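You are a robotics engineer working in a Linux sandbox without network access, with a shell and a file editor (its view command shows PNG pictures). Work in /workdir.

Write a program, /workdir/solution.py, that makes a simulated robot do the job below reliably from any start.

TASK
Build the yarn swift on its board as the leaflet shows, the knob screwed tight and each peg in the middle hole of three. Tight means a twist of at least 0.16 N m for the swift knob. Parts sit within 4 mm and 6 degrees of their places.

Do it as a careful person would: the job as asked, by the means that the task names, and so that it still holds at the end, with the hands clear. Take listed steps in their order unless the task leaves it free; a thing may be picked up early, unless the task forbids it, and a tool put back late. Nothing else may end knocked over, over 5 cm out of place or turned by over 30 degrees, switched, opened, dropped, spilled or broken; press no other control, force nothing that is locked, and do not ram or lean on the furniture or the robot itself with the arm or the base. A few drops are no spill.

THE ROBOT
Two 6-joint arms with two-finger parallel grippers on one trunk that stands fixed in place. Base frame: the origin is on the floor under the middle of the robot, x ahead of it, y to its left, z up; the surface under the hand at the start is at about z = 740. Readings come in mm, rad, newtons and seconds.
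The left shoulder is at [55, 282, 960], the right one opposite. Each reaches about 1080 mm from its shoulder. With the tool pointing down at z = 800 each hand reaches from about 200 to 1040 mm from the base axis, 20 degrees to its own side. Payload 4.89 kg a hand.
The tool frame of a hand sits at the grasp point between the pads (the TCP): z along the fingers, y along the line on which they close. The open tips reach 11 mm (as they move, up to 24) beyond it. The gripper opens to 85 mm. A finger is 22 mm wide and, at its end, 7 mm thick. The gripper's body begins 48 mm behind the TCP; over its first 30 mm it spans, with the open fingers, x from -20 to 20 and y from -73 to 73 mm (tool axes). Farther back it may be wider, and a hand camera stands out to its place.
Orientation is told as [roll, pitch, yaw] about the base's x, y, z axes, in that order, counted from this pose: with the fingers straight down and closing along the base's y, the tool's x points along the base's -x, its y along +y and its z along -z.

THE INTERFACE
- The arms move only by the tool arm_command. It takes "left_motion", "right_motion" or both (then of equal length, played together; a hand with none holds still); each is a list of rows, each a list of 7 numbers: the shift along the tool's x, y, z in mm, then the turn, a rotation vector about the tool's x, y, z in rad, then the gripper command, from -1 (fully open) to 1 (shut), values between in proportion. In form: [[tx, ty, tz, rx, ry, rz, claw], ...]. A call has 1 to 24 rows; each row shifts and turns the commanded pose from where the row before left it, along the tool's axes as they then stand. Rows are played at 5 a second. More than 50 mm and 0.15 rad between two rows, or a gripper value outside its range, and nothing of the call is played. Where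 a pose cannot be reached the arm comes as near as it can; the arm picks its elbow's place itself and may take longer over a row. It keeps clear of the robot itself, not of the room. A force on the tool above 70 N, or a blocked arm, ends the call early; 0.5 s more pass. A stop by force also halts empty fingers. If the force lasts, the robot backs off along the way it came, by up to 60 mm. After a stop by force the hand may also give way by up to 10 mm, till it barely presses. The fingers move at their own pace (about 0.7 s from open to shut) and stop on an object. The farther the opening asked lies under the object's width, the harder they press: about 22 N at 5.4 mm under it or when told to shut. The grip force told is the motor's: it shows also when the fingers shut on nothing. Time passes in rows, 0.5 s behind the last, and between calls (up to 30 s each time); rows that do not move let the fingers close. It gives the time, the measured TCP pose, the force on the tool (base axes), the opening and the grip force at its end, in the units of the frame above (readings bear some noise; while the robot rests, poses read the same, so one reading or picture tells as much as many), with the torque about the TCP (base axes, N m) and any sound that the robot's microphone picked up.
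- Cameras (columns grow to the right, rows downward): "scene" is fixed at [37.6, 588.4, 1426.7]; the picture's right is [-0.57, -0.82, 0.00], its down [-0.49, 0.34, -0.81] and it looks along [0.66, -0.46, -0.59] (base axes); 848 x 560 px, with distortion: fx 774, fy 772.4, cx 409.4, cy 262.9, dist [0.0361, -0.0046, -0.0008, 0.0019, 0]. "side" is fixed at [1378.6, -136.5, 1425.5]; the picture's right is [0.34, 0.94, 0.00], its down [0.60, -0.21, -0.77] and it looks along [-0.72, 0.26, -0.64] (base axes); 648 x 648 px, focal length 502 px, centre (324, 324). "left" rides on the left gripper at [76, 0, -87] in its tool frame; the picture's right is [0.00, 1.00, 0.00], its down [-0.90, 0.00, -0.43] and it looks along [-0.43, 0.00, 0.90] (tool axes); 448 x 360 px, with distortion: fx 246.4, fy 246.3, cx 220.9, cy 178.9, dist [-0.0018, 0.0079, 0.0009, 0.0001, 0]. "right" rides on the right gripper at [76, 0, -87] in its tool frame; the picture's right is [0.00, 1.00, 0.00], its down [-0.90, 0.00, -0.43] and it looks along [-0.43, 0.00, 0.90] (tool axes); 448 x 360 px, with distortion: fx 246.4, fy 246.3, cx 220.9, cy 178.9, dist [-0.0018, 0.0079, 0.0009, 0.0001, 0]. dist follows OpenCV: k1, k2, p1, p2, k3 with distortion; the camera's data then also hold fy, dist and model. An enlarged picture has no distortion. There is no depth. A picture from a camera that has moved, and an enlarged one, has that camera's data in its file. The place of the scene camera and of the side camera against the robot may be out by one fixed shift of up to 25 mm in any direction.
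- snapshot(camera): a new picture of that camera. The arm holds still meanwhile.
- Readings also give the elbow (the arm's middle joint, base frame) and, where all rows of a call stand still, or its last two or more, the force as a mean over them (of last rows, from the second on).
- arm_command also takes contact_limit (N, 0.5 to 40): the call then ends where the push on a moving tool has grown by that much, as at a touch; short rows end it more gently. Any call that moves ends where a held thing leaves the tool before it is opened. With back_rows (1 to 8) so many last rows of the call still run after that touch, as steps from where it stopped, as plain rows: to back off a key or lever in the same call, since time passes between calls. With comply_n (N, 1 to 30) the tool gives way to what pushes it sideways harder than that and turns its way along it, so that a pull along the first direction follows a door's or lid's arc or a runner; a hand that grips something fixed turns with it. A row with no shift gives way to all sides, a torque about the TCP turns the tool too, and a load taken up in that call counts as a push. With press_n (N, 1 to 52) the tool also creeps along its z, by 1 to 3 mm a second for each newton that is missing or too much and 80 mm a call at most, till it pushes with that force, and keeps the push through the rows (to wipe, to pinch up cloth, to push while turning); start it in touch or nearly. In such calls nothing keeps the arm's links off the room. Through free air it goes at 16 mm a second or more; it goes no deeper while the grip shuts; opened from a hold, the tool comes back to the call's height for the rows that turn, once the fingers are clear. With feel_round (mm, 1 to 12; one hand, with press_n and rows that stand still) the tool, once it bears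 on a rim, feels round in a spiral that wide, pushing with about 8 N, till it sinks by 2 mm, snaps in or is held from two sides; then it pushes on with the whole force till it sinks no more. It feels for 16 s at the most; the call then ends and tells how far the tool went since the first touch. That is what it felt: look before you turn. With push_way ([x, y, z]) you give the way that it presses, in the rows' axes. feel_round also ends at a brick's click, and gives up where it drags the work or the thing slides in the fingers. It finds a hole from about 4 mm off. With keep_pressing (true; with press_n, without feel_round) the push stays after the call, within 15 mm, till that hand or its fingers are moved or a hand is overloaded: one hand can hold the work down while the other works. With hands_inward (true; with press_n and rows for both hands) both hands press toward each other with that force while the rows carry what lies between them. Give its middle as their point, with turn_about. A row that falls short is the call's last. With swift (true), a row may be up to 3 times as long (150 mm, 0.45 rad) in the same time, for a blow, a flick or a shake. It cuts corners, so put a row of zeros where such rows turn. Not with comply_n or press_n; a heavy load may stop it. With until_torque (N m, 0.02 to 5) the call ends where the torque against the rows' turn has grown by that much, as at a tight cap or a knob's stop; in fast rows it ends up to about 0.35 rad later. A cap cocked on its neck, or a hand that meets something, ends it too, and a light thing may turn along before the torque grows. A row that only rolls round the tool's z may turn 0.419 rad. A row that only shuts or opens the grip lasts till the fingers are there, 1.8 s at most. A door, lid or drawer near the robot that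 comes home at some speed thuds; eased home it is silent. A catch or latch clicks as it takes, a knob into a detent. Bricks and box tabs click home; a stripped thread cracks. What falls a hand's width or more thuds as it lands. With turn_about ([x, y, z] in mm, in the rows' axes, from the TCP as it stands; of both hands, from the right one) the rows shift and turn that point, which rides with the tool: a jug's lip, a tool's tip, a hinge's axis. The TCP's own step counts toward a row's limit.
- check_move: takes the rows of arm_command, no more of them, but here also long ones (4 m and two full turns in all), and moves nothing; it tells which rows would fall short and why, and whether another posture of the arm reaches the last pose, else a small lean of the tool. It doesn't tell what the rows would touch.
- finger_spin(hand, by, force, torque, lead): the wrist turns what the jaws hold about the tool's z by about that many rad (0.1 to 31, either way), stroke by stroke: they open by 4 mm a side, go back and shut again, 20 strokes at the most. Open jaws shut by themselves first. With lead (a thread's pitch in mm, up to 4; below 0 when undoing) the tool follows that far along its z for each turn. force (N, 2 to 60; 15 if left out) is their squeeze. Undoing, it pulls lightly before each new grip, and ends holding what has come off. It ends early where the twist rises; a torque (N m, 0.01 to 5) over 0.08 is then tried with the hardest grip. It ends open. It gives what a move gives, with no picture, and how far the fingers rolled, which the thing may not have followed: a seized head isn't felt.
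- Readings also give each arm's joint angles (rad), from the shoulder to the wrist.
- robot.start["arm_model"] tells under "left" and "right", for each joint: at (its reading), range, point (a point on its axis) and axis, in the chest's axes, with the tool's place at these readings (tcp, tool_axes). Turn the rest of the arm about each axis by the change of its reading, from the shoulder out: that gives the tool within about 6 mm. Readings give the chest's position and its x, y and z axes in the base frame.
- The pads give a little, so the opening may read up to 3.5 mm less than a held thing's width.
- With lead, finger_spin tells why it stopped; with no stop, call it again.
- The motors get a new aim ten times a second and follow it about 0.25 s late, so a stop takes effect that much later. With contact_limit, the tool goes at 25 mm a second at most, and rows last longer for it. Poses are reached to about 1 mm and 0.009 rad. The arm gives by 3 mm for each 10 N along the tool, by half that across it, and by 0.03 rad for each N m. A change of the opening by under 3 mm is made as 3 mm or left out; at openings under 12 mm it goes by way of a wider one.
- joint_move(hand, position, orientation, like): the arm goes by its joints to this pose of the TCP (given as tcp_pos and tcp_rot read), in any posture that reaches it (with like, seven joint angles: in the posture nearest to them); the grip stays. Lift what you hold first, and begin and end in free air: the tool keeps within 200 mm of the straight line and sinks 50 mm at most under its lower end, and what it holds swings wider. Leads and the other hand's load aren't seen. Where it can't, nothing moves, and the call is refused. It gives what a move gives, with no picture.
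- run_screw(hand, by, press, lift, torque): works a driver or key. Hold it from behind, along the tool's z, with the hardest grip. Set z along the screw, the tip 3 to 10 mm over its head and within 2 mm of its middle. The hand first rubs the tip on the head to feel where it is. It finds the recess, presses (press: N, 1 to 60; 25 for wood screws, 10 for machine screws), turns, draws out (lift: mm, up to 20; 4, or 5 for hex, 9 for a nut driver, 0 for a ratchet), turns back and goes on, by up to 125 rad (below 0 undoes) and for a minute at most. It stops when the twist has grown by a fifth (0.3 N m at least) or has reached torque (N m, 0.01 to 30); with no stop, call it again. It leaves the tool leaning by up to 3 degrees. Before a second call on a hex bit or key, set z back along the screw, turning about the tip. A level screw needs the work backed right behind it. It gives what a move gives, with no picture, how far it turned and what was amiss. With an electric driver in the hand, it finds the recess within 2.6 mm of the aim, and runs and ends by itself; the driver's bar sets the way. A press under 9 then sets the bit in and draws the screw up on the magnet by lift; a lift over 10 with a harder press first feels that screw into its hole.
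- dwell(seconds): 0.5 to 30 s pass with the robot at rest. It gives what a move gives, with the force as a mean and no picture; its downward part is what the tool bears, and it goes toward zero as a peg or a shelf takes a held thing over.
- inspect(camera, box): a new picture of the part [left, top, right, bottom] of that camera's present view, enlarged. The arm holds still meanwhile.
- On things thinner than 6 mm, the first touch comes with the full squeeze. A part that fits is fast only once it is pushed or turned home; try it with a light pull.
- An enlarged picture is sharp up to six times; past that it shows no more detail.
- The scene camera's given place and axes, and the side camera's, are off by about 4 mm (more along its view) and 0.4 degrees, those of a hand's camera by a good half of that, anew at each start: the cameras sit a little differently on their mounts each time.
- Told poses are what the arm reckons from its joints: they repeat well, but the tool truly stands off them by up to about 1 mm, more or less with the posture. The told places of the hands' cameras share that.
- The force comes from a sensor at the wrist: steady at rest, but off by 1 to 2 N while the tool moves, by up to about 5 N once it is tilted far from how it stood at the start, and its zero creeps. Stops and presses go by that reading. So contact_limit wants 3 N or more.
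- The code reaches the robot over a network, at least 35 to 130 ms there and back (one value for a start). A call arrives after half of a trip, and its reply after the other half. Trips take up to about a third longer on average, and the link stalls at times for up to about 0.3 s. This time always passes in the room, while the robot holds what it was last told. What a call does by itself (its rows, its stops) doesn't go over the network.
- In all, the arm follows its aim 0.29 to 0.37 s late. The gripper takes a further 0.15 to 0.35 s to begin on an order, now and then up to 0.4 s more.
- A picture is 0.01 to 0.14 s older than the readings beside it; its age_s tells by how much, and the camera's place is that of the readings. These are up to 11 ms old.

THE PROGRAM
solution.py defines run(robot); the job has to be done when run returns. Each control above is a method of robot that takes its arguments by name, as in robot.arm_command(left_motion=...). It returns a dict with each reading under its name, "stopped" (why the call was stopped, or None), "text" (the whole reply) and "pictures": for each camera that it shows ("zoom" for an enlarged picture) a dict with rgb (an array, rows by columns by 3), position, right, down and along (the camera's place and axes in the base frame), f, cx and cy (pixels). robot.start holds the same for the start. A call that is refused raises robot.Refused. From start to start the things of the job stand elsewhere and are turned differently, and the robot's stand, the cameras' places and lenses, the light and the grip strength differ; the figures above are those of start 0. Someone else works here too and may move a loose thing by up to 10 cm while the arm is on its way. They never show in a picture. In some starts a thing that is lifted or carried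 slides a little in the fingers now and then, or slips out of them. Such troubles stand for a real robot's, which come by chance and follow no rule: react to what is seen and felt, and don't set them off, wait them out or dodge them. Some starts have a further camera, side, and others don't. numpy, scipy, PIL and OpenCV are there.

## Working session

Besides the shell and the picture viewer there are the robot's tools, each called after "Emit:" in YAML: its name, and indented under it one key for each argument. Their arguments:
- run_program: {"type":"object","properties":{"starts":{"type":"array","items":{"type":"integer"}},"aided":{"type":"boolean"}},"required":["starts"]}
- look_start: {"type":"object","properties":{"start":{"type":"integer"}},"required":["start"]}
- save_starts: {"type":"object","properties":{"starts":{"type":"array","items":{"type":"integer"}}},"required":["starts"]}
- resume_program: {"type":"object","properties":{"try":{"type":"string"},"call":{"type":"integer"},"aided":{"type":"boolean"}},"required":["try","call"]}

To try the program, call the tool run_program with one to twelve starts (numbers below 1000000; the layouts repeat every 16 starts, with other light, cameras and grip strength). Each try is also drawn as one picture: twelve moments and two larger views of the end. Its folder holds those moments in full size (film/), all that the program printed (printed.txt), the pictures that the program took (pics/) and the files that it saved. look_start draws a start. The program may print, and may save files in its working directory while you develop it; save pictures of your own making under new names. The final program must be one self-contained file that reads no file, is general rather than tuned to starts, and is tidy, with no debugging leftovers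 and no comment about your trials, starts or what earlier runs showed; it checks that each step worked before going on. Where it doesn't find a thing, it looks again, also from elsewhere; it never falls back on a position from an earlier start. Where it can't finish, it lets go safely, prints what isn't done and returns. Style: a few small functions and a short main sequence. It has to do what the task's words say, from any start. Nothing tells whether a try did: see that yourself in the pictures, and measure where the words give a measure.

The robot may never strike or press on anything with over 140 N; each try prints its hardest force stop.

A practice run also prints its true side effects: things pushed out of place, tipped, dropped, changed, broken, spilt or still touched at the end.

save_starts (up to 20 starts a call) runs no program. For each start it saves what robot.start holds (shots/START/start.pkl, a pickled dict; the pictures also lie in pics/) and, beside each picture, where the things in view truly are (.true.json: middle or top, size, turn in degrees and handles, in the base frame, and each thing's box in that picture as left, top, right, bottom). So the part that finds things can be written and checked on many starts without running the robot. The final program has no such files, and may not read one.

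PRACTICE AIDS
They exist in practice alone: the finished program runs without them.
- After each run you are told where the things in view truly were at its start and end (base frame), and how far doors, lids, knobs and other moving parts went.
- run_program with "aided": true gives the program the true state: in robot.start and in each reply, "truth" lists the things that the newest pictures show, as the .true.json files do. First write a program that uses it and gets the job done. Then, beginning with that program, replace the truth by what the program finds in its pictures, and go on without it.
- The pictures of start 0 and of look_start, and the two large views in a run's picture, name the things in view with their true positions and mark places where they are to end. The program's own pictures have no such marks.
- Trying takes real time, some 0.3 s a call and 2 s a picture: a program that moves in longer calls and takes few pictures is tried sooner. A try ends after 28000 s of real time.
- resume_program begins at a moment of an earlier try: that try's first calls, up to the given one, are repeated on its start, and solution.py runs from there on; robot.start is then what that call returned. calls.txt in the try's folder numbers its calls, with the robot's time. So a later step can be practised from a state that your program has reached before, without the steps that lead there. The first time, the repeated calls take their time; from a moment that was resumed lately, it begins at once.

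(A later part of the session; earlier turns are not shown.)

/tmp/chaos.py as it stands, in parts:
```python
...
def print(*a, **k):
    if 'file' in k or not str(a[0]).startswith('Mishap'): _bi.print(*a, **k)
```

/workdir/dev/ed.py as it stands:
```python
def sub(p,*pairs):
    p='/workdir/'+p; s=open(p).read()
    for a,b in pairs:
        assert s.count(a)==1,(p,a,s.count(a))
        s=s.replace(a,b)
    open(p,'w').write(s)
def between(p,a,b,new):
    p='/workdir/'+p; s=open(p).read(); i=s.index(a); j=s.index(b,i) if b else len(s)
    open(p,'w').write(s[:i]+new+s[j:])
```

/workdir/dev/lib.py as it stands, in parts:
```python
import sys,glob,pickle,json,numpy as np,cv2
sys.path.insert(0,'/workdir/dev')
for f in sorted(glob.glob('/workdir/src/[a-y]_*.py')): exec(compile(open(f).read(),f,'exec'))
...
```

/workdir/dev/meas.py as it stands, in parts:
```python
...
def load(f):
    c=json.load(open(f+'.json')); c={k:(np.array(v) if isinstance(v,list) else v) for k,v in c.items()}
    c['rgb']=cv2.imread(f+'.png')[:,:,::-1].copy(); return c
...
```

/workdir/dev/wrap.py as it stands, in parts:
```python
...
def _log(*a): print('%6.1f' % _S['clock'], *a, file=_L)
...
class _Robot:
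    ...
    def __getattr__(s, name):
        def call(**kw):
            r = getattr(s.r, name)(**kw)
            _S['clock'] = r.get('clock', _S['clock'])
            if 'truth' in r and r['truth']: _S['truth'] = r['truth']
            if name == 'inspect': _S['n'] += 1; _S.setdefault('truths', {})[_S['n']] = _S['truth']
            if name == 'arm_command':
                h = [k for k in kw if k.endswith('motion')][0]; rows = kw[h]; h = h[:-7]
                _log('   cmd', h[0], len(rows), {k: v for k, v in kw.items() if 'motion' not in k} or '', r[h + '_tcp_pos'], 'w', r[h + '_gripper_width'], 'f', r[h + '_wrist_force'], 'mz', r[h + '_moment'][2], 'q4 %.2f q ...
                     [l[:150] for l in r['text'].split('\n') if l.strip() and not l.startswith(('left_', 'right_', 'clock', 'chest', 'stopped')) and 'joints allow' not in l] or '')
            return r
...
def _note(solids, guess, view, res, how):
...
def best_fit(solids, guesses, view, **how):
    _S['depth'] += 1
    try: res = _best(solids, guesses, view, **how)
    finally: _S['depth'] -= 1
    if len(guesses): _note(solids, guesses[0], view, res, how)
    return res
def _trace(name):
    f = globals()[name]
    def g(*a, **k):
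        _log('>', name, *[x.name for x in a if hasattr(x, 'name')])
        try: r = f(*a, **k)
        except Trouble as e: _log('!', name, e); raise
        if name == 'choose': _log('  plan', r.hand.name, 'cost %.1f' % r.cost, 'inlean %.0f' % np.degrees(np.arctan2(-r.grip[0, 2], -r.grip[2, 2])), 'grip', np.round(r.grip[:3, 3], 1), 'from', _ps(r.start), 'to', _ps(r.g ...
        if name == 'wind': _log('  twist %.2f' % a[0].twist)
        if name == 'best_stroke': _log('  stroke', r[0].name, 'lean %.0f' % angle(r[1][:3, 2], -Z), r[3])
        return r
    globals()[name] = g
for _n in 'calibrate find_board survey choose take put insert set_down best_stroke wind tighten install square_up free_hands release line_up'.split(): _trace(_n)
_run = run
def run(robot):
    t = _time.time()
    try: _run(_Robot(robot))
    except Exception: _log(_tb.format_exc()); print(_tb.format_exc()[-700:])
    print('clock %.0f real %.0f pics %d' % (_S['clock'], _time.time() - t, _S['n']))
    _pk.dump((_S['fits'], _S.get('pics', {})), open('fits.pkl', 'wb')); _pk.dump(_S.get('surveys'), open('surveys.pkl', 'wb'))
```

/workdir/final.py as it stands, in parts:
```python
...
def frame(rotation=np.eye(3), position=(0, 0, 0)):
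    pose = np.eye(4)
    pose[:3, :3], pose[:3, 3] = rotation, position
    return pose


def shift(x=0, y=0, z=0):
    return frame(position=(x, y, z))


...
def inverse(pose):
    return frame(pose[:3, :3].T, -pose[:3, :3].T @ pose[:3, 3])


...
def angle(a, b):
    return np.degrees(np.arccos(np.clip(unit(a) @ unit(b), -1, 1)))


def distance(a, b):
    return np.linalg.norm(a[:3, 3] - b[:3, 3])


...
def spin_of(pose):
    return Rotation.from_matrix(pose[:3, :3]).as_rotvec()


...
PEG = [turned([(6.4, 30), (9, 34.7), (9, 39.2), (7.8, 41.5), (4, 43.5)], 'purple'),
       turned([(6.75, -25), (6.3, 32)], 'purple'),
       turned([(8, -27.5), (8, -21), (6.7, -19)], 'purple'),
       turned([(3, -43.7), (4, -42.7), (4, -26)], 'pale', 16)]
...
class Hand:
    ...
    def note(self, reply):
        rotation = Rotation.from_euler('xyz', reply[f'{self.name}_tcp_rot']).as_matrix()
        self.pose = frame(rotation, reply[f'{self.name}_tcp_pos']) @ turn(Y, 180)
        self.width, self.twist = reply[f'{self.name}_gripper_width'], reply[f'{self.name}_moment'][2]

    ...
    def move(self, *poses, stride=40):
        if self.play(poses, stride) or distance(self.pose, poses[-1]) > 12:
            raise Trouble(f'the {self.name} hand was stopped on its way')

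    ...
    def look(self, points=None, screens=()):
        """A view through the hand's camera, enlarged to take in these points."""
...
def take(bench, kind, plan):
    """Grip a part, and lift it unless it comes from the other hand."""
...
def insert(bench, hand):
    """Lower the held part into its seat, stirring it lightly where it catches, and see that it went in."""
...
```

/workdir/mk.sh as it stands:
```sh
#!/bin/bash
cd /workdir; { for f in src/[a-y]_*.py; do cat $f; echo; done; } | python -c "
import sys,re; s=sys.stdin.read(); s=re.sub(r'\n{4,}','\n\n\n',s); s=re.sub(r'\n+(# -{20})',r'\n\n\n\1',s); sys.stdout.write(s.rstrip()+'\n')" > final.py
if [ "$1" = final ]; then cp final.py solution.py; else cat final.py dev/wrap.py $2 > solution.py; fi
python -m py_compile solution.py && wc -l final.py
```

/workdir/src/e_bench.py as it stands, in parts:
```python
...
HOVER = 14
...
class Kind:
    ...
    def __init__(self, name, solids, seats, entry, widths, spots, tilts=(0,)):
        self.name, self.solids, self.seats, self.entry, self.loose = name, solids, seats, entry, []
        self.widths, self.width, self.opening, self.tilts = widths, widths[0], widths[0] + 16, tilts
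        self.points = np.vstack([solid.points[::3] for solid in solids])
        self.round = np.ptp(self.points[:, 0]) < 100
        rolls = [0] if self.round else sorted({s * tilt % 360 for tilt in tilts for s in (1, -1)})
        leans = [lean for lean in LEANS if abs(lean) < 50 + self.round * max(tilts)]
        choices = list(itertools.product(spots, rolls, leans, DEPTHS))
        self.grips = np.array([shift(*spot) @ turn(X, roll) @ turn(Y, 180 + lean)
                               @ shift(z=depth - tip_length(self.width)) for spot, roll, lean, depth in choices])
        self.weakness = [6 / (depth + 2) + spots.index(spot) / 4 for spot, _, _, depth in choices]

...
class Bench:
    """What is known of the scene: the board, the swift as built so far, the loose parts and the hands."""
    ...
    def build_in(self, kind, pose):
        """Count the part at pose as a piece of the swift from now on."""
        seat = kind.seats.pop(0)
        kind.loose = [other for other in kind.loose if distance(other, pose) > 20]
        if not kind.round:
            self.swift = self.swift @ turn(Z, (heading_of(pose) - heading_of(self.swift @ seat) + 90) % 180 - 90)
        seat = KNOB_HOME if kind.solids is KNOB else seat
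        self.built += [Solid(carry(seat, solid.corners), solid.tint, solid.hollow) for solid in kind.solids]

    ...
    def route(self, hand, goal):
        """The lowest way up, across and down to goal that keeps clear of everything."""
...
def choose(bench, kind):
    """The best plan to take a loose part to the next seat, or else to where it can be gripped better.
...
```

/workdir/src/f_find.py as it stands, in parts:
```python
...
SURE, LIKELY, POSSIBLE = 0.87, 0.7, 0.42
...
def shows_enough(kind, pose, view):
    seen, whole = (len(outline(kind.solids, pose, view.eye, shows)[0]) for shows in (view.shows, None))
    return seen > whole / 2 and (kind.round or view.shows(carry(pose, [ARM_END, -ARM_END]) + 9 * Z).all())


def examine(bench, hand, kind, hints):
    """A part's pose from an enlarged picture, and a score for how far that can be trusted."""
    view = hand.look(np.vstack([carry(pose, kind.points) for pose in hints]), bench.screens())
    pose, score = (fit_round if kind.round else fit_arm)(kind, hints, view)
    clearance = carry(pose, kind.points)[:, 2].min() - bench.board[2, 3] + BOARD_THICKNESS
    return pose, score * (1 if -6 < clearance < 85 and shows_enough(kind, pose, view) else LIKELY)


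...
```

Emit:
run_program:
  starts: [64,65,66,71,73,76,77,78]
  aided: true

```text
start 64: the program ran to its end; ended at 609 s after 310 calls; force stops 0; side effects: none; picture: runs/013_start64/film.png
truly, at the start (base frame, mm): bearing washer middle [720.0, 219.0, 757.0], turned -146.0 degrees; pale swift arm middle [635.0, 10.0, 761.0], turned -90.0 degrees; dark swift arm middle [549.0, 54.0, 761.0], turned -94.0 degrees; swift peg middle [685.0, 280.0, 797.0], turned -90.0 degrees; swift peg middle [755.0, 280.0, 797.0], turned -90.0 degrees; swift peg middle [685.0, -260.0, 797.0], turned -90.0 degrees; swift peg middle [755.0, -260.0, 797.0], turned -90.0 degrees; swift knob middle [944.0, -202.0, 755.0], turned 121.0 degrees; swift base middle [755.0, 10.0, 783.0], turned -90.0 degrees; swift board middle [705.0, 10.0, 755.0], turned -90.0 degrees
truly, at the end (base frame, mm): bearing washer middle [754.0, 8.0, 779.0], turned 123.0 degrees; pale swift arm middle [754.0, 8.0, 793.0], turned -89.0 degrees; dark swift arm middle [754.0, 8.0, 793.0], turned 1.0 degrees; swift peg middle [904.0, 10.0, 829.0], turned -101.0 degrees; swift peg middle [751.0, 158.0, 829.0], turned -96.0 degrees; swift peg middle [604.0, 6.0, 829.0], turned -71.0 degrees; swift peg middle [757.0, -142.0, 829.0], turned -88.0 degrees; swift knob middle [754.0, 8.0, 819.0], turned 179.0 degrees
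The yarn swift is built.
clock 609 real 860 pics 90

start 65: the program ran to its end; ended at 1150 s after 585 calls; force stops 0; side effects: swift peg1 on the floor; picture: runs/013_start65/film.png
truly, at the start (base frame, mm): bearing washer middle [856.0, 93.0, 757.0], turned -56.0 degrees; pale swift arm middle [685.0, -40.0, 761.0], turned -90.0 degrees; dark swift arm middle [585.0, -60.0, 760.0], turned 95.0 degrees; swift peg middle [735.0, 230.0, 797.0], turned -90.0 degrees; swift peg middle [805.0, 230.0, 797.0], turned -90.0 degrees; swift peg middle [735.0, -310.0, 797.0], turned -90.0 degrees; swift peg middle [805.0, -310.0, 797.0], turned -90.0 degrees; swift knob middle [894.0, -345.0, 768.0], turned -118.0 degrees; swift board middle [755.0, -40.0, 755.0], turned -90.0 degrees; swift base middle [805.0, -40.0, 783.0], turned -90.0 degrees
truly, at the end (base frame, mm): bearing washer middle [807.0, -40.0, 779.0], turned -116.0 degrees; pale swift arm middle [807.0, -41.0, 793.0], turned -90.0 degrees; dark swift arm middle [807.0, -41.0, 793.0], turned 1.0 degrees; swift peg middle [657.0, -43.0, 829.0], turned -134.0 degrees; swift peg middle [372.0, 234.0, 8.0], turned -43.0 degrees; swift peg middle [957.0, -40.0, 829.0], turned -76.0 degrees; swift peg middle [807.0, -191.0, 829.0], turned -73.0 degrees; swift knob middle [807.0, -41.0, 819.0], turned -83.0 degrees
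Mishap: the left hand was stopped on its way.
Mishap: no peg is seen.
Mishap: no peg is seen.
Mishap: no peg is seen.
The yarn swift is built.
clock 1150 real 1452 pics 250

start 66: the program ran to its end; ended at 674 s after 368 calls; force stops 0; side effects: none; picture: runs/013_start66/film.png
truly, at the start (base frame, mm): bearing washer middle [921.0, 215.0, 757.0], turned 41.0 degrees; pale swift arm middle [785.0, 60.0, 761.0], turned -90.0 degrees; dark swift arm middle [725.0, 60.0, 761.0], turned -90.0 degrees; swift peg middle [835.0, 330.0, 797.0], turned -90.0 degrees; swift peg middle [905.0, 330.0, 797.0], turned -90.0 degrees; swift peg middle [835.0, -210.0, 797.0], turned -90.0 degrees; swift peg middle [905.0, -210.0, 797.0], turned -90.0 degrees; swift knob middle [1086.0, -133.0, 756.0], turned 102.0 degrees
truly, at the end (base frame, mm): bearing washer middle [906.0, 61.0, 779.0], turned 24.0 degrees; pale swift arm middle [906.0, 61.0, 793.0], turned -89.0 degrees; dark swift arm middle [906.0, 61.0, 793.0], turned 1.0 degrees; swift peg middle [1057.0, 63.0, 829.0], turned -103.0 degrees; swift peg middle [904.0, 211.0, 829.0], turned -99.0 degrees; swift peg middle [908.0, -89.0, 829.0], turned -117.0 degrees; swift peg middle [756.0, 59.0, 829.0], turned -79.0 degrees; swift knob middle [906.0, 61.0, 819.0], turned -10.0 degrees
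The yarn swift is built.
clock 674 real 982 pics 92

start 71: the program ran to its end; ended at 742 s after 367 calls; force stops 0; side effects: none; picture: runs/013_start71/film.png
truly, at the start (base frame, mm): bearing washer middle [870.0, 151.0, 757.0], turned -169.0 degrees; pale swift arm middle [735.0, -40.0, 761.0], turned -90.0 degrees; dark swift arm middle [675.0, -40.0, 761.0], turned -90.0 degrees; swift peg middle [785.0, 230.0, 797.0], turned -90.0 degrees; swift peg middle [855.0, 230.0, 797.0], turned -90.0 degrees; swift peg middle [785.0, -310.0, 797.0], turned -90.0 degrees; swift peg middle [855.0, -310.0, 797.0], turned -90.0 degrees; swift knob middle [947.0, -254.0, 768.0], turned -154.0 degrees
truly, at the end (base frame, mm): bearing washer middle [856.0, -39.0, 779.0], turned 178.0 degrees; pale swift arm middle [856.0, -39.0, 793.0], turned -91.0 degrees; dark swift arm middle [856.0, -39.0, 793.0], turned 180.0 degrees; swift peg middle [857.0, 111.0, 829.0], turned -95.0 degrees; swift peg middle [706.0, -38.0, 829.0], turned -117.0 degrees; swift peg middle [1005.0, -40.0, 829.0], turned -79.0 degrees; swift peg middle [854.0, -189.0, 829.0], turned -87.0 degrees; swift knob middle [856.0, -39.0, 819.0], turned -120.0 degrees
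Mishap: the jaws missed the washer.
Mishap: the right hand was stopped on its way.
The yarn swift is built.
clock 742 real 1004 pics 123

start 73: the program ran to its end; ended at 529 s after 273 calls; force stops 0; side effects: none; picture: runs/013_start73/film.png
truly, at the start (base frame, mm): bearing washer middle [757.0, 262.0, 757.0], turned 140.0 degrees; pale swift arm middle [685.0, 110.0, 761.0], turned -90.0 degrees; dark swift arm middle [625.0, 110.0, 761.0], turned -90.0 degrees; swift peg middle [735.0, 380.0, 797.0], turned -90.0 degrees; swift peg middle [805.0, 380.0, 797.0], turned -90.0 degrees; swift peg middle [735.0, -160.0, 797.0], turned -90.0 degrees; swift peg middle [805.0, -160.0, 797.0], turned -90.0 degrees; swift knob middle [890.0, -74.0, 768.0], turned 61.0 degrees; swift board middle [755.0, 110.0, 755.0], turned -90.0 degrees; swift base middle [805.0, 110.0, 783.0], turned -90.0 degrees
truly, at the end (base frame, mm): bearing washer middle [806.0, 109.0, 779.0], turned 85.0 degrees; pale swift arm middle [806.0, 109.0, 793.0], turned -91.0 degrees; dark swift arm middle [806.0, 109.0, 793.0], turned -1.0 degrees; swift peg middle [956.0, 107.0, 829.0], turned -108.0 degrees; swift peg middle [809.0, 259.0, 829.0], turned -101.0 degrees; swift peg middle [803.0, -41.0, 829.0], turned -85.0 degrees; swift peg middle [656.0, 111.0, 829.0], turned -60.0 degrees; swift knob middle [806.0, 109.0, 819.0], turned 81.0 degrees
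The yarn swift is built.
clock 529 real 747 pics 69

start 76: the program ran to its end; ended at 512 s after 263 calls; force stops 0; side effects: none; picture: runs/013_start76/film.png
truly, at the start (base frame, mm): bearing washer middle [764.0, 91.0, 757.0], turned 161.0 degrees; pale swift arm middle [635.0, -40.0, 761.0], turned -90.0 degrees; dark swift arm middle [575.0, -40.0, 761.0], turned -90.0 degrees; swift peg middle [685.0, 230.0, 797.0], turned -90.0 degrees; swift peg middle [755.0, 230.0, 797.0], turned -90.0 degrees; swift peg middle [685.0, -310.0, 797.0], turned -90.0 degrees; swift peg middle [755.0, -310.0, 797.0], turned -90.0 degrees; swift knob middle [833.0, -304.0, 768.0], turned 77.0 degrees; yellow tea towel middle [913.0, -542.0, 748.0], its own corners [[761.0, -497.0, 741.0], [763.0, -628.0, 741.0], [808.0, -587.0, 745.0], [974.0, -434.0, 741.0]], 35% lying open; swift board middle [705.0, -40.0, 755.0], turned -90.0 degrees; swift base middle [755.0, -40.0, 783.0], turned -90.0 degrees; orange t-shirt middle [681.0, 578.0, 772.0], its own corners (two of the hem, then the upper outer ends) [[686.0, 499.0, 741.0], [677.0, 571.0, 741.0], [779.0, 627.0, 741.0], [604.0, 523.0, 741.0]], the middle of its top edge [703.0, 662.0, 745.0], 20% lying open
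truly, at the end (base frame, mm): bearing washer middle [756.0, -40.0, 779.0], turned 96.0 degrees; pale swift arm middle [757.0, -41.0, 793.0], turned -90.0 degrees; dark swift arm middle [757.0, -41.0, 793.0], turned 180.0 degrees; swift peg middle [758.0, 109.0, 829.0], turned -96.0 degrees; swift peg middle [607.0, -39.0, 829.0], turned -95.0 degrees; swift peg middle [907.0, -42.0, 829.0], turned -74.0 degrees; swift peg middle [756.0, -191.0, 829.0], turned -77.0 degrees; swift knob middle [757.0, -40.0, 819.0], turned 103.0 degrees; orange t-shirt middle [681.0, 578.0, 772.0], its own corners (two of the hem, then the upper outer ends) [[686.0, 499.0, 741.0], [677.0, 571.0, 741.0], [779.0, 627.0, 741.0], [604.0, 523.0, 741.0]], the middle of its top edge [703.0, 662.0, 745.0], 20% lying open
The yarn swift is built.
clock 512 real 712 pics 66

start 77: the program ran to its end; ended at 517 s after 273 calls; force stops 0; side effects: none; picture: runs/013_start77/film.png
truly, at the start (base frame, mm): bearing washer middle [724.0, 94.0, 757.0], turned -38.0 degrees; pale swift arm middle [585.0, -40.0, 761.0], turned -90.0 degrees; dark swift arm middle [525.0, -40.0, 761.0], turned -90.0 degrees; swift peg middle [635.0, 230.0, 797.0], turned -90.0 degrees; swift peg middle [705.0, 230.0, 797.0], turned -90.0 degrees; swift peg middle [635.0, -310.0, 797.0], turned -90.0 degrees; swift peg middle [705.0, -310.0, 797.0], turned -90.0 degrees; swift knob middle [807.0, -180.0, 768.0], turned -34.0 degrees; swift base middle [705.0, -40.0, 783.0], turned -90.0 degrees; swift board middle [655.0, -40.0, 755.0], turned -90.0 degrees
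truly, at the end (base frame, mm): bearing washer middle [707.0, -40.0, 779.0], turned -99.0 degrees; pale swift arm middle [707.0, -40.0, 793.0], turned -90.0 degrees; dark swift arm middle [707.0, -40.0, 793.0], turned 180.0 degrees; swift peg middle [706.0, 110.0, 829.0], turned -105.0 degrees; swift peg middle [557.0, -39.0, 829.0], turned -127.0 degrees; swift peg middle [857.0, -40.0, 829.0], turned -72.0 degrees; swift peg middle [708.0, -190.0, 829.0], turned -82.0 degrees; swift knob middle [707.0, -40.0, 819.0], turned -3.0 degrees; orange t-shirt middle [631.0, 578.0, 772.0], its own corners (two of the hem, then the upper outer ends) [[636.0, 499.0, 741.0], [627.0, 571.0, 741.0], [729.0, 627.0, 741.0], [554.0, 523.0, 741.0]], the middle of its top edge [653.0, 662.0, 745.0], 20% lying open
The yarn swift is built.
clock 517 real 724 pics 71

start 78: the program ran to its end; ended at 586 s after 318 calls; force stops 0; side effects: none; picture: runs/013_start78/film.png
truly, at the start (base frame, mm): bearing washer middle [798.0, 109.0, 757.0], turned -46.0 degrees; pale swift arm middle [685.0, -40.0, 761.0], turned -90.0 degrees; dark swift arm middle [625.0, -40.0, 761.0], turned -90.0 degrees; swift peg middle [735.0, 230.0, 797.0], turned -90.0 degrees; swift peg middle [805.0, 230.0, 797.0], turned -90.0 degrees; swift peg middle [735.0, -310.0, 797.0], turned -90.0 degrees; swift peg middle [805.0, -310.0, 797.0], turned -90.0 degrees; swift knob middle [970.0, -177.0, 754.0], turned 63.0 degrees; swift board middle [755.0, -40.0, 755.0], turned -90.0 degrees; swift base middle [805.0, -40.0, 783.0], turned -90.0 degrees; leaflet middle [1055.0, 298.0, 873.0], turned -86.0 degrees; orange t-shirt middle [731.0, 578.0, 772.0], its own corners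 (two of the hem, then the upper outer ends) [[736.0, 499.0, 741.0], [727.0, 571.0, 741.0], [829.0, 627.0, 741.0], [654.0, 523.0, 741.0]], the middle of its top edge [753.0, 662.0, 745.0], 20% lying open
truly, at the end (base frame, mm): bearing washer middle [805.0, -41.0, 779.0], turned -101.0 degrees; pale swift arm middle [805.0, -40.0, 793.0], turned -90.0 degrees; dark swift arm middle [805.0, -40.0, 793.0], turned 180.0 degrees; swift peg middle [805.0, 110.0, 829.0], turned -97.0 degrees; swift peg middle [655.0, -40.0, 829.0], turned -113.0 degrees; swift peg middle [955.0, -40.0, 829.0], turned -92.0 degrees; swift peg middle [805.0, -191.0, 829.0], turned -79.0 degrees; swift knob middle [805.0, -40.0, 819.0], turned 66.0 degrees
Mishap: the peg is not where it should be.
The yarn swift is built.
clock 586 real 791 pics 91
```

```bash
cd /workdir && ./summ.py 013 6 | cut -c1-210; grep -n -B14 -A6 "held thing left" runs/013_start65/log.txt | cut -c1-200 | head -40
```

```text
013_start64 L0 t=608.6 Fmax 3 | l-0 l-0 l-0 r-90 r-45 [left lean 0 330] l-15 l-0 r-0 r-0 | tw 0.04 0.25(8) | min base 0.72 wash 0.80 pale 0.89 dark 0.58 knob 0.81 peg 0.86
   138.5 stop in line_up left z819.3 F0.4
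   142.7 stop in line_up left z819.2 F1.3
013_start65 L1 t=1150.3 Fmax 2 | l-0 r-0 r-0 r-0 [right lean 0 330] r-25 l-0 r-0 l-0 l-0 | tw 0.03 0.31(8) | min base 0.74 wash 0.84 pale 0.84 dark 0.91 knob 0.72 peg 0.83
   131.2 stop in line_up right z830.3 F0.8
   488.4 stop in put left z915.9 F0.5
   488.4 ! put the left hand was stopped on its way
   489.5 free_hands: heard: thud'
   681.9 ! install no peg is seen
   875.8 ! install no peg is seen
   ... 1 more
013_start66 L2 t=673.5 Fmax 4 | l-5 l-10 l-0 r-135 r-45 [left lean 15 156] l-45 l-0 r-10 r-0 | tw 0.00 0.31(17) | min base 0.74 wash 0.68 pale 0.92 dark 0.94 knob 0.81 peg 0.85
   127.3 stop in line_up left z820.4 F1.3
   171.4 stop in set_down right z786.4 F0.6
013_start71 L7 t=741.9 Fmax 2 | l-5 l-5 r-0 r-0 r-0 r-5 [right lean 0 330] r-35 l-0 r-0 l-0 | tw 0.04 0.23(8) | min base 0.71 wash 0.87 pale 0.86 dark 0.93 knob 0.77 peg 0.85
   72.2 ! take the jaws missed the washer
   279.1 stop in put right z920.2 F1.2
   279.1 ! put the right hand was stopped on its way
   345.0 stop in line_up right z818.9 F1.2
013_start73 L9 t=528.7 Fmax 2 | l-0 l-0 l-0 r-5 [left lean 0 330] l-15 l-0 r-0 r-0 | tw 0.02 0.30(8) | min base 0.78 wash 0.88 pale 0.80 dark 0.57 knob 0.75 peg 0.88
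   126.8 stop in line_up left z819.4 F1.6
   131.0 stop in line_up left z819.2 F1.0
013_start76 L12 t=511.7 Fmax 2 | l-0 r-0 r-0 r-0 [right lean 0 330] r-10 l-0 r-0 l-0 | tw 0.03 0.30(8) | min base 0.71 wash 0.70 pale 0.88 dark 0.95 knob 0.74 peg 0.86
   131.7 stop in line_up right z818.6 F1.3
013_start77 L13 t=517.3 Fmax 2 | l-0 r-0 r-0 r-0 [right lean 0 330] r-5 l-0 r-0 l-0 | tw 0.04 0.25(8) | min base 0.75 wash 0.71 pale 0.93 dark 0.94 knob 0.75 peg 0.83
   132.9 stop in line_up right z817.2 F1.6
013_start78 L14 t=586.3 Fmax 3 | l-0 r-0 r-0 r-90 r-45 [right lean 0 330] r-25 r-25 l-0 r-0 l-0 | tw 0.02 0.30(8) | min base 0.69 wash 0.70 pale 0.97 dark 0.96 knob 0.85 peg 0.32
   214.8 stop in line_up right z843.5 F3.0
   436.4 ! take the peg is not where it should be
426- 467.9   fit#60 peg 0.94 [ 806.4 -191.   829.5] tilt 0.1 hd -90.6 moved [0.1 0.1 0.3] err [0.4 0.  0.5] true tilt 0 yaw -73.0
427- 467.9 > install peg
428- 467.9 > choose peg
429- 467.9   plan left cost 5.0 inlean -0 grip [-0.   0.  48.2] from [807.1 230.8 795.9] tilt 1.4 hd 1.7 to [656.9 -40.5 828.9] tilt 0.4 hd -27.2
430- 467.9 > take peg
431- 469.5    cmd l 2  [450.5, 419.9, 1099.1] w 33.8 f [0.9, 0.0, 0.3] mz 0.0 q4 1.93 q7 -0.35  
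432- 474.1    cmd r 19  [450.6, -420.6, 1099.7] w 33.8 f [0.5, -0.2, -0.5] mz 0.0 q4 1.93 q7 -0.36  
433- 478.7    cmd l 19  [805.5, 228.4, 888.4] w 33.8 f [0.7, 0.1, 0.0] mz 0.01 q4 1.18 q7 0.11  
434- 478.7   fit#61 peg 0.93 [807.1 229.8 797.5] tilt 0.1 hd 1.6 moved [ 0.1 -0.9  1.6] err [ 2.1 -0.2  0.5] true tilt 0 yaw -90.0
435- 479.9    cmd l 2  [807.2, 229.9, 876.1] w 33.8 f [1.1, 0.2, 0.3] mz 0.01 q4 1.19 q7 0.10  
436- 482.3    cmd l 8 {'contact_limit': 6} [807.1, 229.7, 846.1] w 33.5 f [1.1, -0.1, 0.2] mz 0.02 q4 1.22 q7 0.10  
437- 483.8    cmd l 2  [807.1, 229.6, 846.2] w 17.6 f [1.3, -0.5, 0.3] mz 0.02 q4 1.21 q7 0.10  
438- 485.3    cmd l 4  [807.2, 229.5, 875.7] w 17.6 f [0.3, -0.5, -0.8] mz -0.01 q4 1.19 q7 0.10  
439- 485.3 > put left
440: 488.4    cmd l 15  [667.0, -20.2, 915.9] w 0.0 f [0.5, 0.0, -0.2] mz 0.0 q4 1.23 q7 0.02 STOP stopped in row 12 (left hand): the held thing left the tool; the commanded pose is now the 
441- 488.4 ! put the left hand was stopped on its way
442- 488.4 ! install the left hand was stopped on its way
443- 488.4 > free_hands
444- 489.5    cmd l 2  [667.1, -19.9, 915.9] w 0.0 f [0.9, 0.3, -0.1] mz 0.01 q4 1.23 q7 0.02  ['heard: thud']
445- 489.5 > release left
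446- 491.0    cmd l 2  [667.1, -19.9, 916.0] w 15.8 f [0.9, 0.3, 0.1] mz 0.0 q4 1.23 q7 0.02  
```

```bash
cd /workdir && awk '$1>1040 && $1<1100' runs/013_start65/log.txt | grep -v " cmd " | cut -c1-170 | tail -22; grep -B9 -A1 "held thing left" runs/013_start71/log.txt | cut -c1-160; grep -B3 "take the peg is not" runs/013_start78/log.txt | cut -c1-200; grep -h "fit#.*dark 0.[56]" runs/013_start{64,73}/log.txt | cut -c1-200; grep -h -B12 "held thing left" runs/0{09,11,12}*/log.txt | grep -E "plan|held thing|> put|> set_down" | cut -c1-130
```

```text
1065.7 > free_hands
1071.3 > release right
1073.8 > survey
1084.3   fit#234 base 0.91 [809.1 -41.2 752.7] tilt 0.7 hd 0.3 moved [-0.1  0.9  0.3] err [ 2.1 -0.2  1.2] true tilt 0 yaw -90.0 pale [(-90.0, 0)]
1084.3   fit#235 peg 0.02 [660.2 -44.8 829.5] tilt 0.8 hd -179.7 moved [ 1.5 -1.9  0. ] err [-145.8  146.2    0.5] true tilt 0 yaw -73.0
1084.3   fit#235 peg 0.03 [656.4 -46.6 833.8] tilt 2.2 hd -179.7 moved [-3.8 -1.8  4.2] err [-149.6  144.4    4.8] true tilt 0 yaw -73.0
1084.3   fit#236 peg 0.60 [873.9 150.8 760.8] tilt 88.5 hd -57.3 moved [-0.7 -2.3 -0. ] err [ 65.9  41.8 -68.2] true tilt 0 yaw -94.0
1084.3   fit#236 peg 0.92 [875.9 150.1 757.4] tilt 107.5 hd 122.9 moved [ 2.  -0.6 -3.4] err [ 67.9  41.1 -71.6] true tilt 0 yaw -94.0
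1084.3   fit#237 peg 0.00 [ 831.2 -198.1  760.8] tilt 89.0 hd -168.0 moved [0. 0. 0.] err [ 25.2  -7.1 -68.2] true tilt 0 yaw -73.0
1084.3   fit#237 peg 0.20 [ 845.7 -226.5  775.3] tilt 87.6 hd 79.4 moved [ 14.5 -28.4  14.4] err [ 39.7 -35.5 -53.7] true tilt 0 yaw -73.0
1084.3   fit#238 peg 0.25 [840.  111.1 760.8] tilt 89.8 hd 143.4 moved [ 7.2  3.2 -0.1] err [ 32.    2.1 -68.2] true tilt 0 yaw -94.0
1084.3   fit#238 peg 0.60 [840.1 116.4 756.6] tilt 101.0 hd 135.6 moved [ 0.2  5.3 -4.2] err [ 32.1   7.4 -72.4] true tilt 0 yaw -94.0
1091.0   fit#240 peg 0.00 [658.7 -42.9 829.5] tilt 0.7 hd -179.7 moved [0. 0. 0.] err [-147.3  148.1    0.5] true tilt 0 yaw -73.0
1091.0   fit#240 peg 0.00 [658.7 -42.9 829.5] tilt 0.7 hd -179.7 moved [0. 0. 0.] err [-147.3  148.1    0.5] true tilt 0 yaw -73.0
1091.0   fit#241 peg 0.02 [826.3 113.8 760.9] tilt 89.0 hd 96.1 moved [-0.4  5.9  0. ] err [ 18.3   4.8 -68.1] true tilt 0 yaw -94.0
1091.0   fit#241 peg 0.02 [822.5 101.1 762.3] tilt 89.0 hd 24.1 moved [ -3.8 -12.7   1.4] err [ 14.5  -7.9 -66.7] true tilt 0 yaw -94.0
1091.0   fit#242 peg 0.07 [821.3 114.9 796.1] tilt 1.2 hd 0.1 moved [-2.4  4.1  0. ] err [ 13.3   5.9 -32.9] true tilt 0 yaw -94.0
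1091.0   fit#242 peg 0.91 [813.3 111.4 828.1] tilt 7.2 hd 0.9 moved [-8.  -3.5 32. ] err [ 5.3  2.4 -0.9] true tilt 0 yaw -94.0
1091.0 > install peg
1091.0 > choose peg
1091.0   plan left cost 6.9 inlean -0 grip [-0.   0.  55.2] from [813.3 111.4 828.1] tilt 7.2 hd 25.8 to [658.7 -42.9 829.5] tilt 0.7 hd -29.8
1091.0 > take peg
 265.0 > take dark arm
 267.7    cmd r 2  [855.5, -72.7, 856.6] w 44.3 f [0.1, -0.1, -0.7] mz 0.0 q4 0.67 q7 -1.32  
 270.7    cmd r 11  [676.0, -85.7, 824.5] w 44.3 f [0.7, -0.2, -0.2] mz -0.01 q4 1.50 q7 -1.27  
 270.7   fit#71 dark 0.99 [675.4 -40.7 761.6] tilt 0.6 hd 89.9 moved [ 0.2 -0.9  0.4] err [ 0.4 -0.7  0.6] true tilt 0 yaw -90.0
 272.1    cmd r 2  [676.3, -85.5, 809.2] w 44.3 f [0.4, -0.5, 0.2] mz 0.01 q4 1.50 q7 -1.26  
 274.4    cmd r 7 {'contact_limit': 6} [675.1, -85.2, 779.0] w 44.3 f [0.3, 0.0, -0.4] mz 0.03 q4 1.52 q7 -1.27  
 276.0    cmd r 2  [675.1, -85.2, 779.1] w 27.9 f [0.4, -0.3, -0.1] mz 0.03 q4 1.52 q7 -1.27  
 277.6    cmd r 4  [675.3, -85.3, 815.1] w 27.9 f [0.5, -0.6, -1.5] mz -0.01 q4 1.50 q7 -1.27  
 277.6 > put right
 279.1    cmd r 23  [675.3, -85.3, 920.2] w 0.0 f [0.8, -0.5, -0.7] mz -0.02 q4 1.41 q7 -1.27 STOP stopped in row 4 (right hand): the held thing left the tool; 
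 279.1 ! put the right hand was stopped on its way
 431.3    cmd r 2  [804.5, -39.6, 876.3] w 34.0 f [0.5, -1.3, -0.9] mz -0.02 q4 0.87 q7 -2.11  
 436.4    cmd r 22  [712.0, -325.2, 878.8] w 34.0 f [0.5, -0.6, 0.5] mz 0.0 q4 1.94 q7 -0.35  
 436.4   fit#59 peg 0.32 [ 732.3 -321.5  790.9] tilt 1.7 hd 15.4 moved [-4.3  2.7  0.2] err [ -2.7 -11.5  -6.1] true tilt 0 yaw -90.0
 436.4 ! take the peg is not where it should be
  23.5   fit#9 dark 0.55 [548.2  53.7 766.4] tilt 89.5 hd 88.1 moved [-1.7  1.6  0. ] err [-0.8 -0.3  5.4] true tilt 0 yaw -94.0
  23.5   fit#9 dark 0.59 [551.8  53.6 766.4] tilt 90.6 hd 83.8 moved [1.9 1.5 0. ] err [ 2.8 -0.4  5.4] true tilt 0 yaw -94.0
  23.5   fit#9 dark 0.57 [549.6  53.8 766.3] tilt 89.8 hd 84.3 moved [-0.2  1.7  0. ] err [ 0.6 -0.2  5.3] true tilt 0 yaw -94.0
  23.5   fit#9 dark 0.60 [551.8  53.6 766.4] tilt 90.6 hd 83.8 moved [1.9 1.5 0. ] err [ 2.8 -0.4  5.4] true tilt 0 yaw -94.0
  23.5   fit#9 dark 0.57 [551.3  53.6 766.4] tilt 89.2 hd 83.8 moved [1.5 1.5 0.1] err [ 2.3 -0.4  5.4] true tilt 0 yaw -94.0
  23.5   fit#10 dark 0.55 [554.7 161.7 766.3] tilt 89.9 hd 88.4 moved [-0.9 -1.4  0. ] err [  5.7 107.7   5.3] true tilt 0 yaw -94.0
  23.5   fit#10 dark 0.63 [552.4 165.2 766.3] tilt 91.3 hd 85.9 moved [-3.3  2.1 -0. ] err [  3.4 111.2   5.3] true tilt 0 yaw -94.0
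  23.5   fit#10 dark 0.51 [561.5 164.4 766.3] tilt 90.0 hd 83.6 moved [2.8 1.3 0. ] err [ 12.5 110.4   5.3] true tilt 0 yaw -94.0
  23.5   fit#11 dark 0.62 [545.9 -11.3 761.3] tilt 0.6 hd 86.2 moved [-1.  -3.4 -0.1] err [ -3.1 -65.3   0.3] true tilt 0 yaw -94.0
  23.5   fit#11 dark 0.67 [540.7  -6.3 766.3] tilt 91.9 hd 86.2 moved [-6.2  1.6 -0. ] err [ -8.3 -60.3   5.3] true tilt 0 yaw -94.0
  23.5   fit#11 dark 0.54 [542.9 -56.  761.2] tilt 0.8 hd 86.1 moved [-1.1 -0.1 -0.1] err [  -6.1 -110.     0.2] true tilt 0 yaw -94.0
  23.5   fit#11 dark 0.55 [537.4 -57.5 766.2] tilt 91.7 hd 86.2 moved [-6.6 -1.5 -0.1] err [ -11.6 -111.5    5.2] true tilt 0 yaw -94.0
  23.5   fit#11 dark 0.54 [542.9 -56.  761.2] tilt 0.8 hd 86.1 moved [ 1.9 -0.1 -0.1] err [  -6.1 -110.     0.2] true tilt 0 yaw -94.0
  23.5   fit#11 dark 0.62 [545.9 -11.4 761.3] tilt 0.6 hd 86.2 moved [ 2.  -0.4 -0.1] err [ -3.1 -65.4   0.3] true tilt 0 yaw -94.0
  23.5   fit#11 dark 0.52 [544.9  -8.4 766.4] tilt 90.7 hd 83.8 moved [1.  2.5 0.1] err [ -4.1 -62.4   5.4] true tilt 0 yaw -94.0
  23.5   fit#11 dark 0.67 [541.3  -7.  763.2] tilt 95.0 hd 85.9 moved [ 0.5 -0.7 -3.1] err [ -7.7 -61.    2.2] true tilt 0 yaw -94.0
  23.5   fit#11 dark 0.63 [545.3 -11.5 768.7] tilt 3.0 hd 86.2 moved [ 4.5 -5.2  2.4] err [ -3.7 -65.5   7.7] true tilt 0 yaw -94.0
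  23.5   fit#11 dark 0.67 [541.6  -7.5 757.3] tilt 94.9 hd 86.1 moved [0.2 0.8 1.2] err [ -7.4 -61.5  -3.7] true tilt 0 yaw -94.0
  23.5   fit#11 dark 0.63 [545.7 -11.2 764.1] tilt 2.7 hd 86.3 moved [ 4.3 -2.9  7.9] err [ -3.3 -65.2   3.1] true tilt 0 yaw -94.0
  23.5   fit#11 dark 0.67 [540.1  -6.5 774.9] tilt 94.1 hd 85.8 moved [ 0.1 -1.4 -2.3] err [ -8.9 -60.5  13.9] true tilt 0 yaw -94.0
  23.5   fit#11 dark 0.66 [541.8 -11.  751.1] tilt 95.0 hd 86.3 moved [-0.1  0.1  3.7] err [ -7.2 -65.   -9.9] true tilt 0 yaw -94.0
  23.5   fit#11 dark 0.61 [546.3 -10.9 757.2] tilt 1.4 hd 86.3 moved [4.4 0.3 9.8] err [ -2.7 -64.9  -3.8] true tilt 0 yaw -94.0
  23.5   fit#11 dark 0.67 [539.2  -5.4 788.3] tilt 94.7 hd 85.5 moved [ 0.3 -0.9 -2.5] err [ -9.8 -59.4  27.3] true tilt 0 yaw -94.0
  23.5   fit#11 dark 0.64 [541.8 -14.5 746.7] tilt 94.8 hd 86.5 moved [-0.4  0.7  6. ] err [ -7.2 -68.5 -14.3] true tilt 0 yaw -94.0
  23.5   fit#11 dark 0.61 [546.5 -10.9 755.5] tilt 1.7 hd 86.3 moved [ 4.3  4.3 14.9] err [ -2.5 -64.9  -5.5] true tilt 0 yaw -94.0
  23.5   fit#11 dark 0.63 [542.9  -0.3 805.2] tilt 75.9 hd 85.7 moved [ 5.2  4.2 -1.5] err [ -6.1 -54.3  44.2] true tilt 0 yaw -94.0
  23.5   fit#11 dark 0.64 [544.5 -28.4 769.3] tilt 6.2 hd 86.0 moved [ 0.1  0.3 -0.2] err [ -4.5 -82.4   8.3] true tilt 0 yaw -94.0
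  23.5   fit#11 dark 0.64 [545.5 -11.9 771.1] tilt 6.1 hd 86.2 moved [-0.4 -3.1  2.2] err [ -3.5 -65.9  10.1] true tilt 0 yaw -94.0
  52.8   fit#22 dark 0.57 [546.5  53.8 766.4] tilt 89.6 hd 85.0 moved [-0.3  1.8  0.1] err [-2.5 -0.2  5.4] true tilt 0 yaw -94.0
  52.8   fit#22 dark 0.62 [545.7   4.9 761. ] tilt 0.9 hd 85.9 moved [-1.2  6.8 -0.3] err [ -3.3 -49.1   0. ] true tilt 0 yaw -94.0
  52.8   fit#22 dark 0.67 [545.9   7.7 767. ] tilt 87.7 hd 86.1 moved [-1.   9.7  0.6] err [ -3.1 -46.3   6. ] true tilt 0 yaw -94.0
  52.8   fit#22 dark 0.57 [550.2  92.  766.4] tilt 90.0 hd 84.7 moved [0.4 0.9 0.1] err [ 1.2 38.   5.4] true tilt 0 yaw -94.0
 117.5   fit#35 dark 0.58 [549.1  52.2 761.1] tilt 0.9 hd -94.0 moved [-0.  -0.9  0. ] err [ 0.1 -1.8  0.1] true tilt 0 yaw -94.0
  25.4   fit#9 dark 0.61 [628.8 109.9 765.9] tilt 89.8 hd 90.0 moved [ 2.6  1.7 -0.1] err [ 3.8 -0.1  4.9] true tilt 0 yaw -90.0
  25.4   fit#9 dark 0.56 [621.6  76.3 766. ] tilt 91.0 hd 90.6 moved [-4.5  7.1 -0. ] err [ -3.4 -33.7   5. ] true tilt 0 yaw -90.0
  25.4   fit#9 dark 0.65 [621.5 110.3 766. ] tilt 89.3 hd 89.4 moved [ 1.3  2.  -0. ] err [-3.5  0.3  5. ] true tilt 0 yaw -90.0
 108.8   fit#31 dark 0.57 [624.6 110.6 761. ] tilt 0.7 hd -90.2 moved [-0.9  1.2 -0. ] err [-0.4  0.6 -0. ] true tilt 0 yaw -90.0
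  78.6   plan right cost 6.3 inlean -0 grip [32.   0.  17.7] from [634.9   9.3 760.8] tilt 0.8 hd 90.0 to [754.8   8.  792.6] tilt
  99.4 > put right
 101.4    cmd r 10  [725.8, 40.4, 863.3] w 0.0 f [-0.4, 0.2, 0.3] mz 0.02 q4 1.01 q7 -1.14 STOP stopped in row 7 (right hand): the
 652.3 > set_down right
 655.0    cmd r 13  [664.8, -230.6, 853.8] w 0.0 f [0.6, 0.6, 0.4] mz 0.02 q4 1.63 q7 -1.39 STOP stopped in row 11 (right hand): t
 186.1   plan right cost 6.4 inlean -180 grip [ 32.   -0.  -17.7] from [633.7 -41.5 761.3] tilt 178.8 hd 90.2 to None
 207.6    cmd r 5  [635.3, -8.5, 824.6] w 0.0 f [0.0, 0.0, -1.2] mz -0.01 q4 1.47 q7 -1.14 STOP stopped in row 5 (right hand): thegrep: runs/009*/log.txt: No such file or directory
```

```bash
cd /workdir && head -c 1500 dev/base.py; echo; ls dev/e*.py; head -c 900 dev/e6.py; echo; sed -n '1,3p;280,284p' runs/013_start65/calls.txt | cut -c1-160; wc -l runs/013_start65/calls.txt; ls runs/013_start65/film | head -20
```

```text
import numpy as np, cv2, pickle, time
from scipy.spatial.transform import Rotation as Rot
np.set_printoptions(precision=2, suppress=True, linewidth=160)
DOWN = np.diag([-1.0, 1.0, -1.0])
def rot(axis, a): 
    axis=np.asarray(axis,float); return Rot.from_rotvec(axis/np.linalg.norm(axis)*a).as_matrix()
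def down(yaw=0, pitch=0): return rot([0,0,1],np.radians(yaw))@rot([0,1,0],np.radians(-pitch))@DOWN
class Hand:
    def __init__(s, robot, name):
        s.robot, s.name, s.claw = robot, name, -1.0
        s.take(robot.start)
        if s.r[name+'_grip_force']>5: s.claw=1.0
        else: s.claw=float(np.clip(1-2*s.w/85,-1,1))
    def take(s, r):
        s.r=r; n=s.name
        s.p=np.array(r[n+'_tcp_pos']); s.R=Rot.from_euler('xyz',r[n+'_tcp_rot']).as_matrix()@DOWN
        s.w=r[n+'_gripper_width']; s.f=np.array(r[n+'_wrist_force']); s.m=np.array(r[n+'_moment']); s.q=np.array(r[n+'_joint angles'])
        return r
    def say(s,tag=''):
        r=s.r;n=s.name
        print(tag,n,'t',r['clock'],'p',s.p,'rot',r[n+'_tcp_rot'],'w',s.w,'g',r[n+'_grip_force'],'f',s.f,'m',r[n+'_moment'],'q7',s.q[6], [l[:110] for l in r['text'].split('\n') if not l.startswith(('left_','right_','clock','chest','left j','right j'))])
    def rows(s, rows, **kw):
        for k in range(0,len(rows),24):
            r=s.take(s.robot.arm_command(**{s.name+'_motion':[[float(x) for x in a] for a in rows[k:k+24]]},**kw))
            if r['stopped']: break
        return r
    def go(s, p, R=None, step=40, turn=0.
dev/e1.py
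dev/e2.py
dev/e3.py
dev/e4.py
dev/e5.py
dev/e6.py
dev/ed.py
def run(robot):
    L,H=Hand(robot,'left'),Hand(robot,'right')
    things={}; log=[]
    def note(r):
        for t in r['truth']:
            if 'size' in t: things[(t['name'],tuple(t['centre']))]=t
    def keep(tag,h,r):
        note(r); log.append((tag,h.name,{k:v for k,v in r['pictures']['zoom'].items()},h.p,h.R,h.w))
    note(robot.start)
    pale=[t for t in things.values() if 'pale' in t['name']][0]
    S=np.array(pale['centre'])+[120,0,0]
    for h,s in ((L,1),(H,-1)):
        h.go([S[0]-175,S[1]+s*190,1190],down(0,10))
    for h in (L,H):
        h.take(robot.dwell(seconds=0.5))
        keep('wide',h,robot.inspect(camera=h.name,box=[0,0,448,360]))
        keep('fingers',h,robot.inspect(camera=h.name,box=[70,150,370,360]))
    get=lambda n:[np.array(t['centre']) for t in things.values() if n in t['name']]
    for h in (L,H):
        keep('base',h,look(h,S,75))
        keep('dark'
1 0.1 s inspect
2 0.3 s inspect
3 3.7 s arm_command
280 561.8 s inspect
281 562.8 s inspect
282 563.1 s inspect
283 568.6 s arm_command
284 573.4 s arm_command
585 runs/013_start65/calls.txt
00_0s.png
01_36s.png
02_74s.png
03_122s.png
04_175s.png
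05_259s.png
06_365s.png
07_522s.png
08_683s.png
09_850s.png
10_1005s.png
11_1150s.png
```

```bash
cd /workdir && cat > /tmp/e.py <<'EOF'
import sys; sys.path.insert(0,'/workdir/dev')
from ed import *
sub('dev/wrap.py',("""            r = getattr(s.r, name)(**kw)
""","""            _S['calls'] = _S.get('calls', 0) + 1
            r = getattr(s.r, name)(**kw)
"""),
("_run = run\n","""def _save(bench):
    _pk.dump(dict(board=bench.board, swift=bench.swift, kinds=[(len(k.seats), k.loose) for k in bench.kinds], start=_S['start'], open=[h.opening for h in bench.hands],
                  mounts=[h.mount for h in bench.hands]), open('bench_%d.pkl' % _S['calls'], 'wb'))
    _log('SAVED', _S['calls'], [len(k.seats) for k in bench.kinds])
def _load(robot, path):
    d = _pk.load(open(path, 'rb')); now = robot.start; robot.start = _S['start'] = d['start']; bench = Bench(robot); bench.board = bench.swift = d['board']
    _S['calls'] = int(path.split('_')[-1][:-4])
    for k, (n, loose) in zip(bench.kinds, d['kinds']):
        while len(k.seats) > n: bench.build_in(k, bench.swift @ k.seats[0])
        k.loose = loose
    bench.swift = d['swift']; r = robot.dwell(seconds=0.5)
    for h, m, o in zip(bench.hands, d['mounts'], d['open']): h.mount, h.opening = m, o; h.note(r)
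    return bench
_install = install
def install(bench, kind):
    _save(bench); return _install(bench, kind)
_run = run
"""),
("    t = _time.time()\n    try: _run(","    t = _time.time(); _S['start'] = {k: v for k, v in robot.start.items() if k != 'pictures'}\n    if 'arm_model' in robot.start: _S['start']['pictures'] = {k: robot.start['pictures'][k] for k in ('left', 'right')}\n    try: _run("),
("    if len(guesses): _note(","    if len(guesses) and not _S['depth']: _note("),
("def _trace(name):","""_examine = examine
def examine(bench, hand, kind, hints):
    _S['depth'] += 1; look = hand.look; views = []
    hand.look = lambda *a: views.append(look(*a)) or views[0]
    try: res = _examine(bench, hand, kind, hints)
    finally: _S['depth'] -= 1; del hand.look
    _note(kind.solids, hints[0], views[0], res, {}); _S['fits'][-1]['caller'] = 'examine'
    return res
def _trace(name):"""))
# built pegs are not loose ones
sub('src/f_find.py',("""    return pose, score * (1 if -6 < clearance < 85 and shows_enough(kind, pose, view) else LIKELY)
""","""    if any(angle(pose[:3, 3] - view.eye, (bench.swift @ seat)[:3, 3] - view.eye) < 1.5 for seat in kind.filled):
        return pose, 0.0
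    return pose, score * (1 if -6 < clearance < 85 and shows_enough(kind, pose, view) else LIKELY)
"""))
sub('src/e_bench.py',("        self.name, self.solids, self.seats, self.entry, self.loose = name, solids, seats, entry, []\n","        self.name, self.solids, self.entry = name, solids, entry\n        self.seats, self.filled, self.loose = seats, [], []\n"),
("        seat = kind.seats.pop(0)\n","        seat = kind.seats.pop(0)\n        kind.filled.append(seat)\n"))
EOF
python /tmp/e.py; cat > dev/x_pegdrop.py <<'EOF'

def _drop_pegs(bench, robot, seed, stride):
    rng = np.random.default_rng(seed); kind = bench.kinds[4]
    while kind.seats:
        plan = choose(bench, kind); take(bench, kind, plan); hand = plan.hand
        poses = [hand.pose] + bench.route(hand, shift(z=kind.entry + HOVER) @ plan.goal @ inverse(hand.held))
        fine = [frame(a[:3, :3], a[:3, 3] + (b - a)[:3, 3] * s) for a, b in itertools.pairwise(poses) for s in np.arange(0, 1, stride / max(distance(a, b), stride) * .999)[:int(distance(a, b) / stride) + 1] if distance(a, b) > 1]
        k = int(rng.uniform(0.1, 0.95) * len(fine)); first = max(k - 8, 0)
        if first: hand.move(*fine[:first])
        rows = []
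        for n, (a, b) in enumerate(itertools.pairwise([hand.pose] + fine[first:k + 4] + [fine[:k + 4][-1]] * 2)):
            rows.append([*map(float, (inverse(a) @ b)[:3, 3]), *map(float, spin_of(inverse(a) @ b)), 1.0 if n < k - first - 1 else 0.3])
        hand.note(robot.arm_command(**{hand.name + '_motion': rows})); hand.opening = 30; hand.load = None
        at = (fine[k] @ hand.held)[:3, 3] - bench.board[:3, 3]; track = []
        before = [t['centre'] for t in _S['truth']]
        for n in range(5):
            r = robot.snapshot(camera='scene'); T = [t for t in r['truth'] if 'peg' in t['name']]
            old = [p[:3, 3] for p in kind.loose] + _S.setdefault('dropped', [])
            T = [t for t in T if all(np.linalg.norm(t['centre'] - p) > 6 for p in old)]
            track.append(' '.join('%s/%d' % (np.rint(t['centre'] - bench.board[:3, 3]).astype(int), t['tilt']) for t in T) or '-'); robot.dwell(seconds=[0.5, 1, 2, 4, .5][n])
        _S['dropped'] += [np.array(t['centre']) for t in T]
        print('at', np.rint(at).astype(int), '>', ' | '.join(track)); kind.seats.pop(0)
EOF
cat > dev/x1.py <<'EOF'
_inst2 = install
def install(bench, kind):
    if kind.solids is PEG:
        _save(bench); _drop_pegs(bench, bench.hands[0].robot, int(bench.board[0, 3] * 100), 36); raise KeyboardInterrupt
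    return _inst2(bench, kind)
_run1 = _run
def _run(robot):
    try: _run1(robot)
    except KeyboardInterrupt: pass
EOF
./mk.sh x "dev/x_pegdrop.py dev/x1.py"
```

```text
1211 final.py
```

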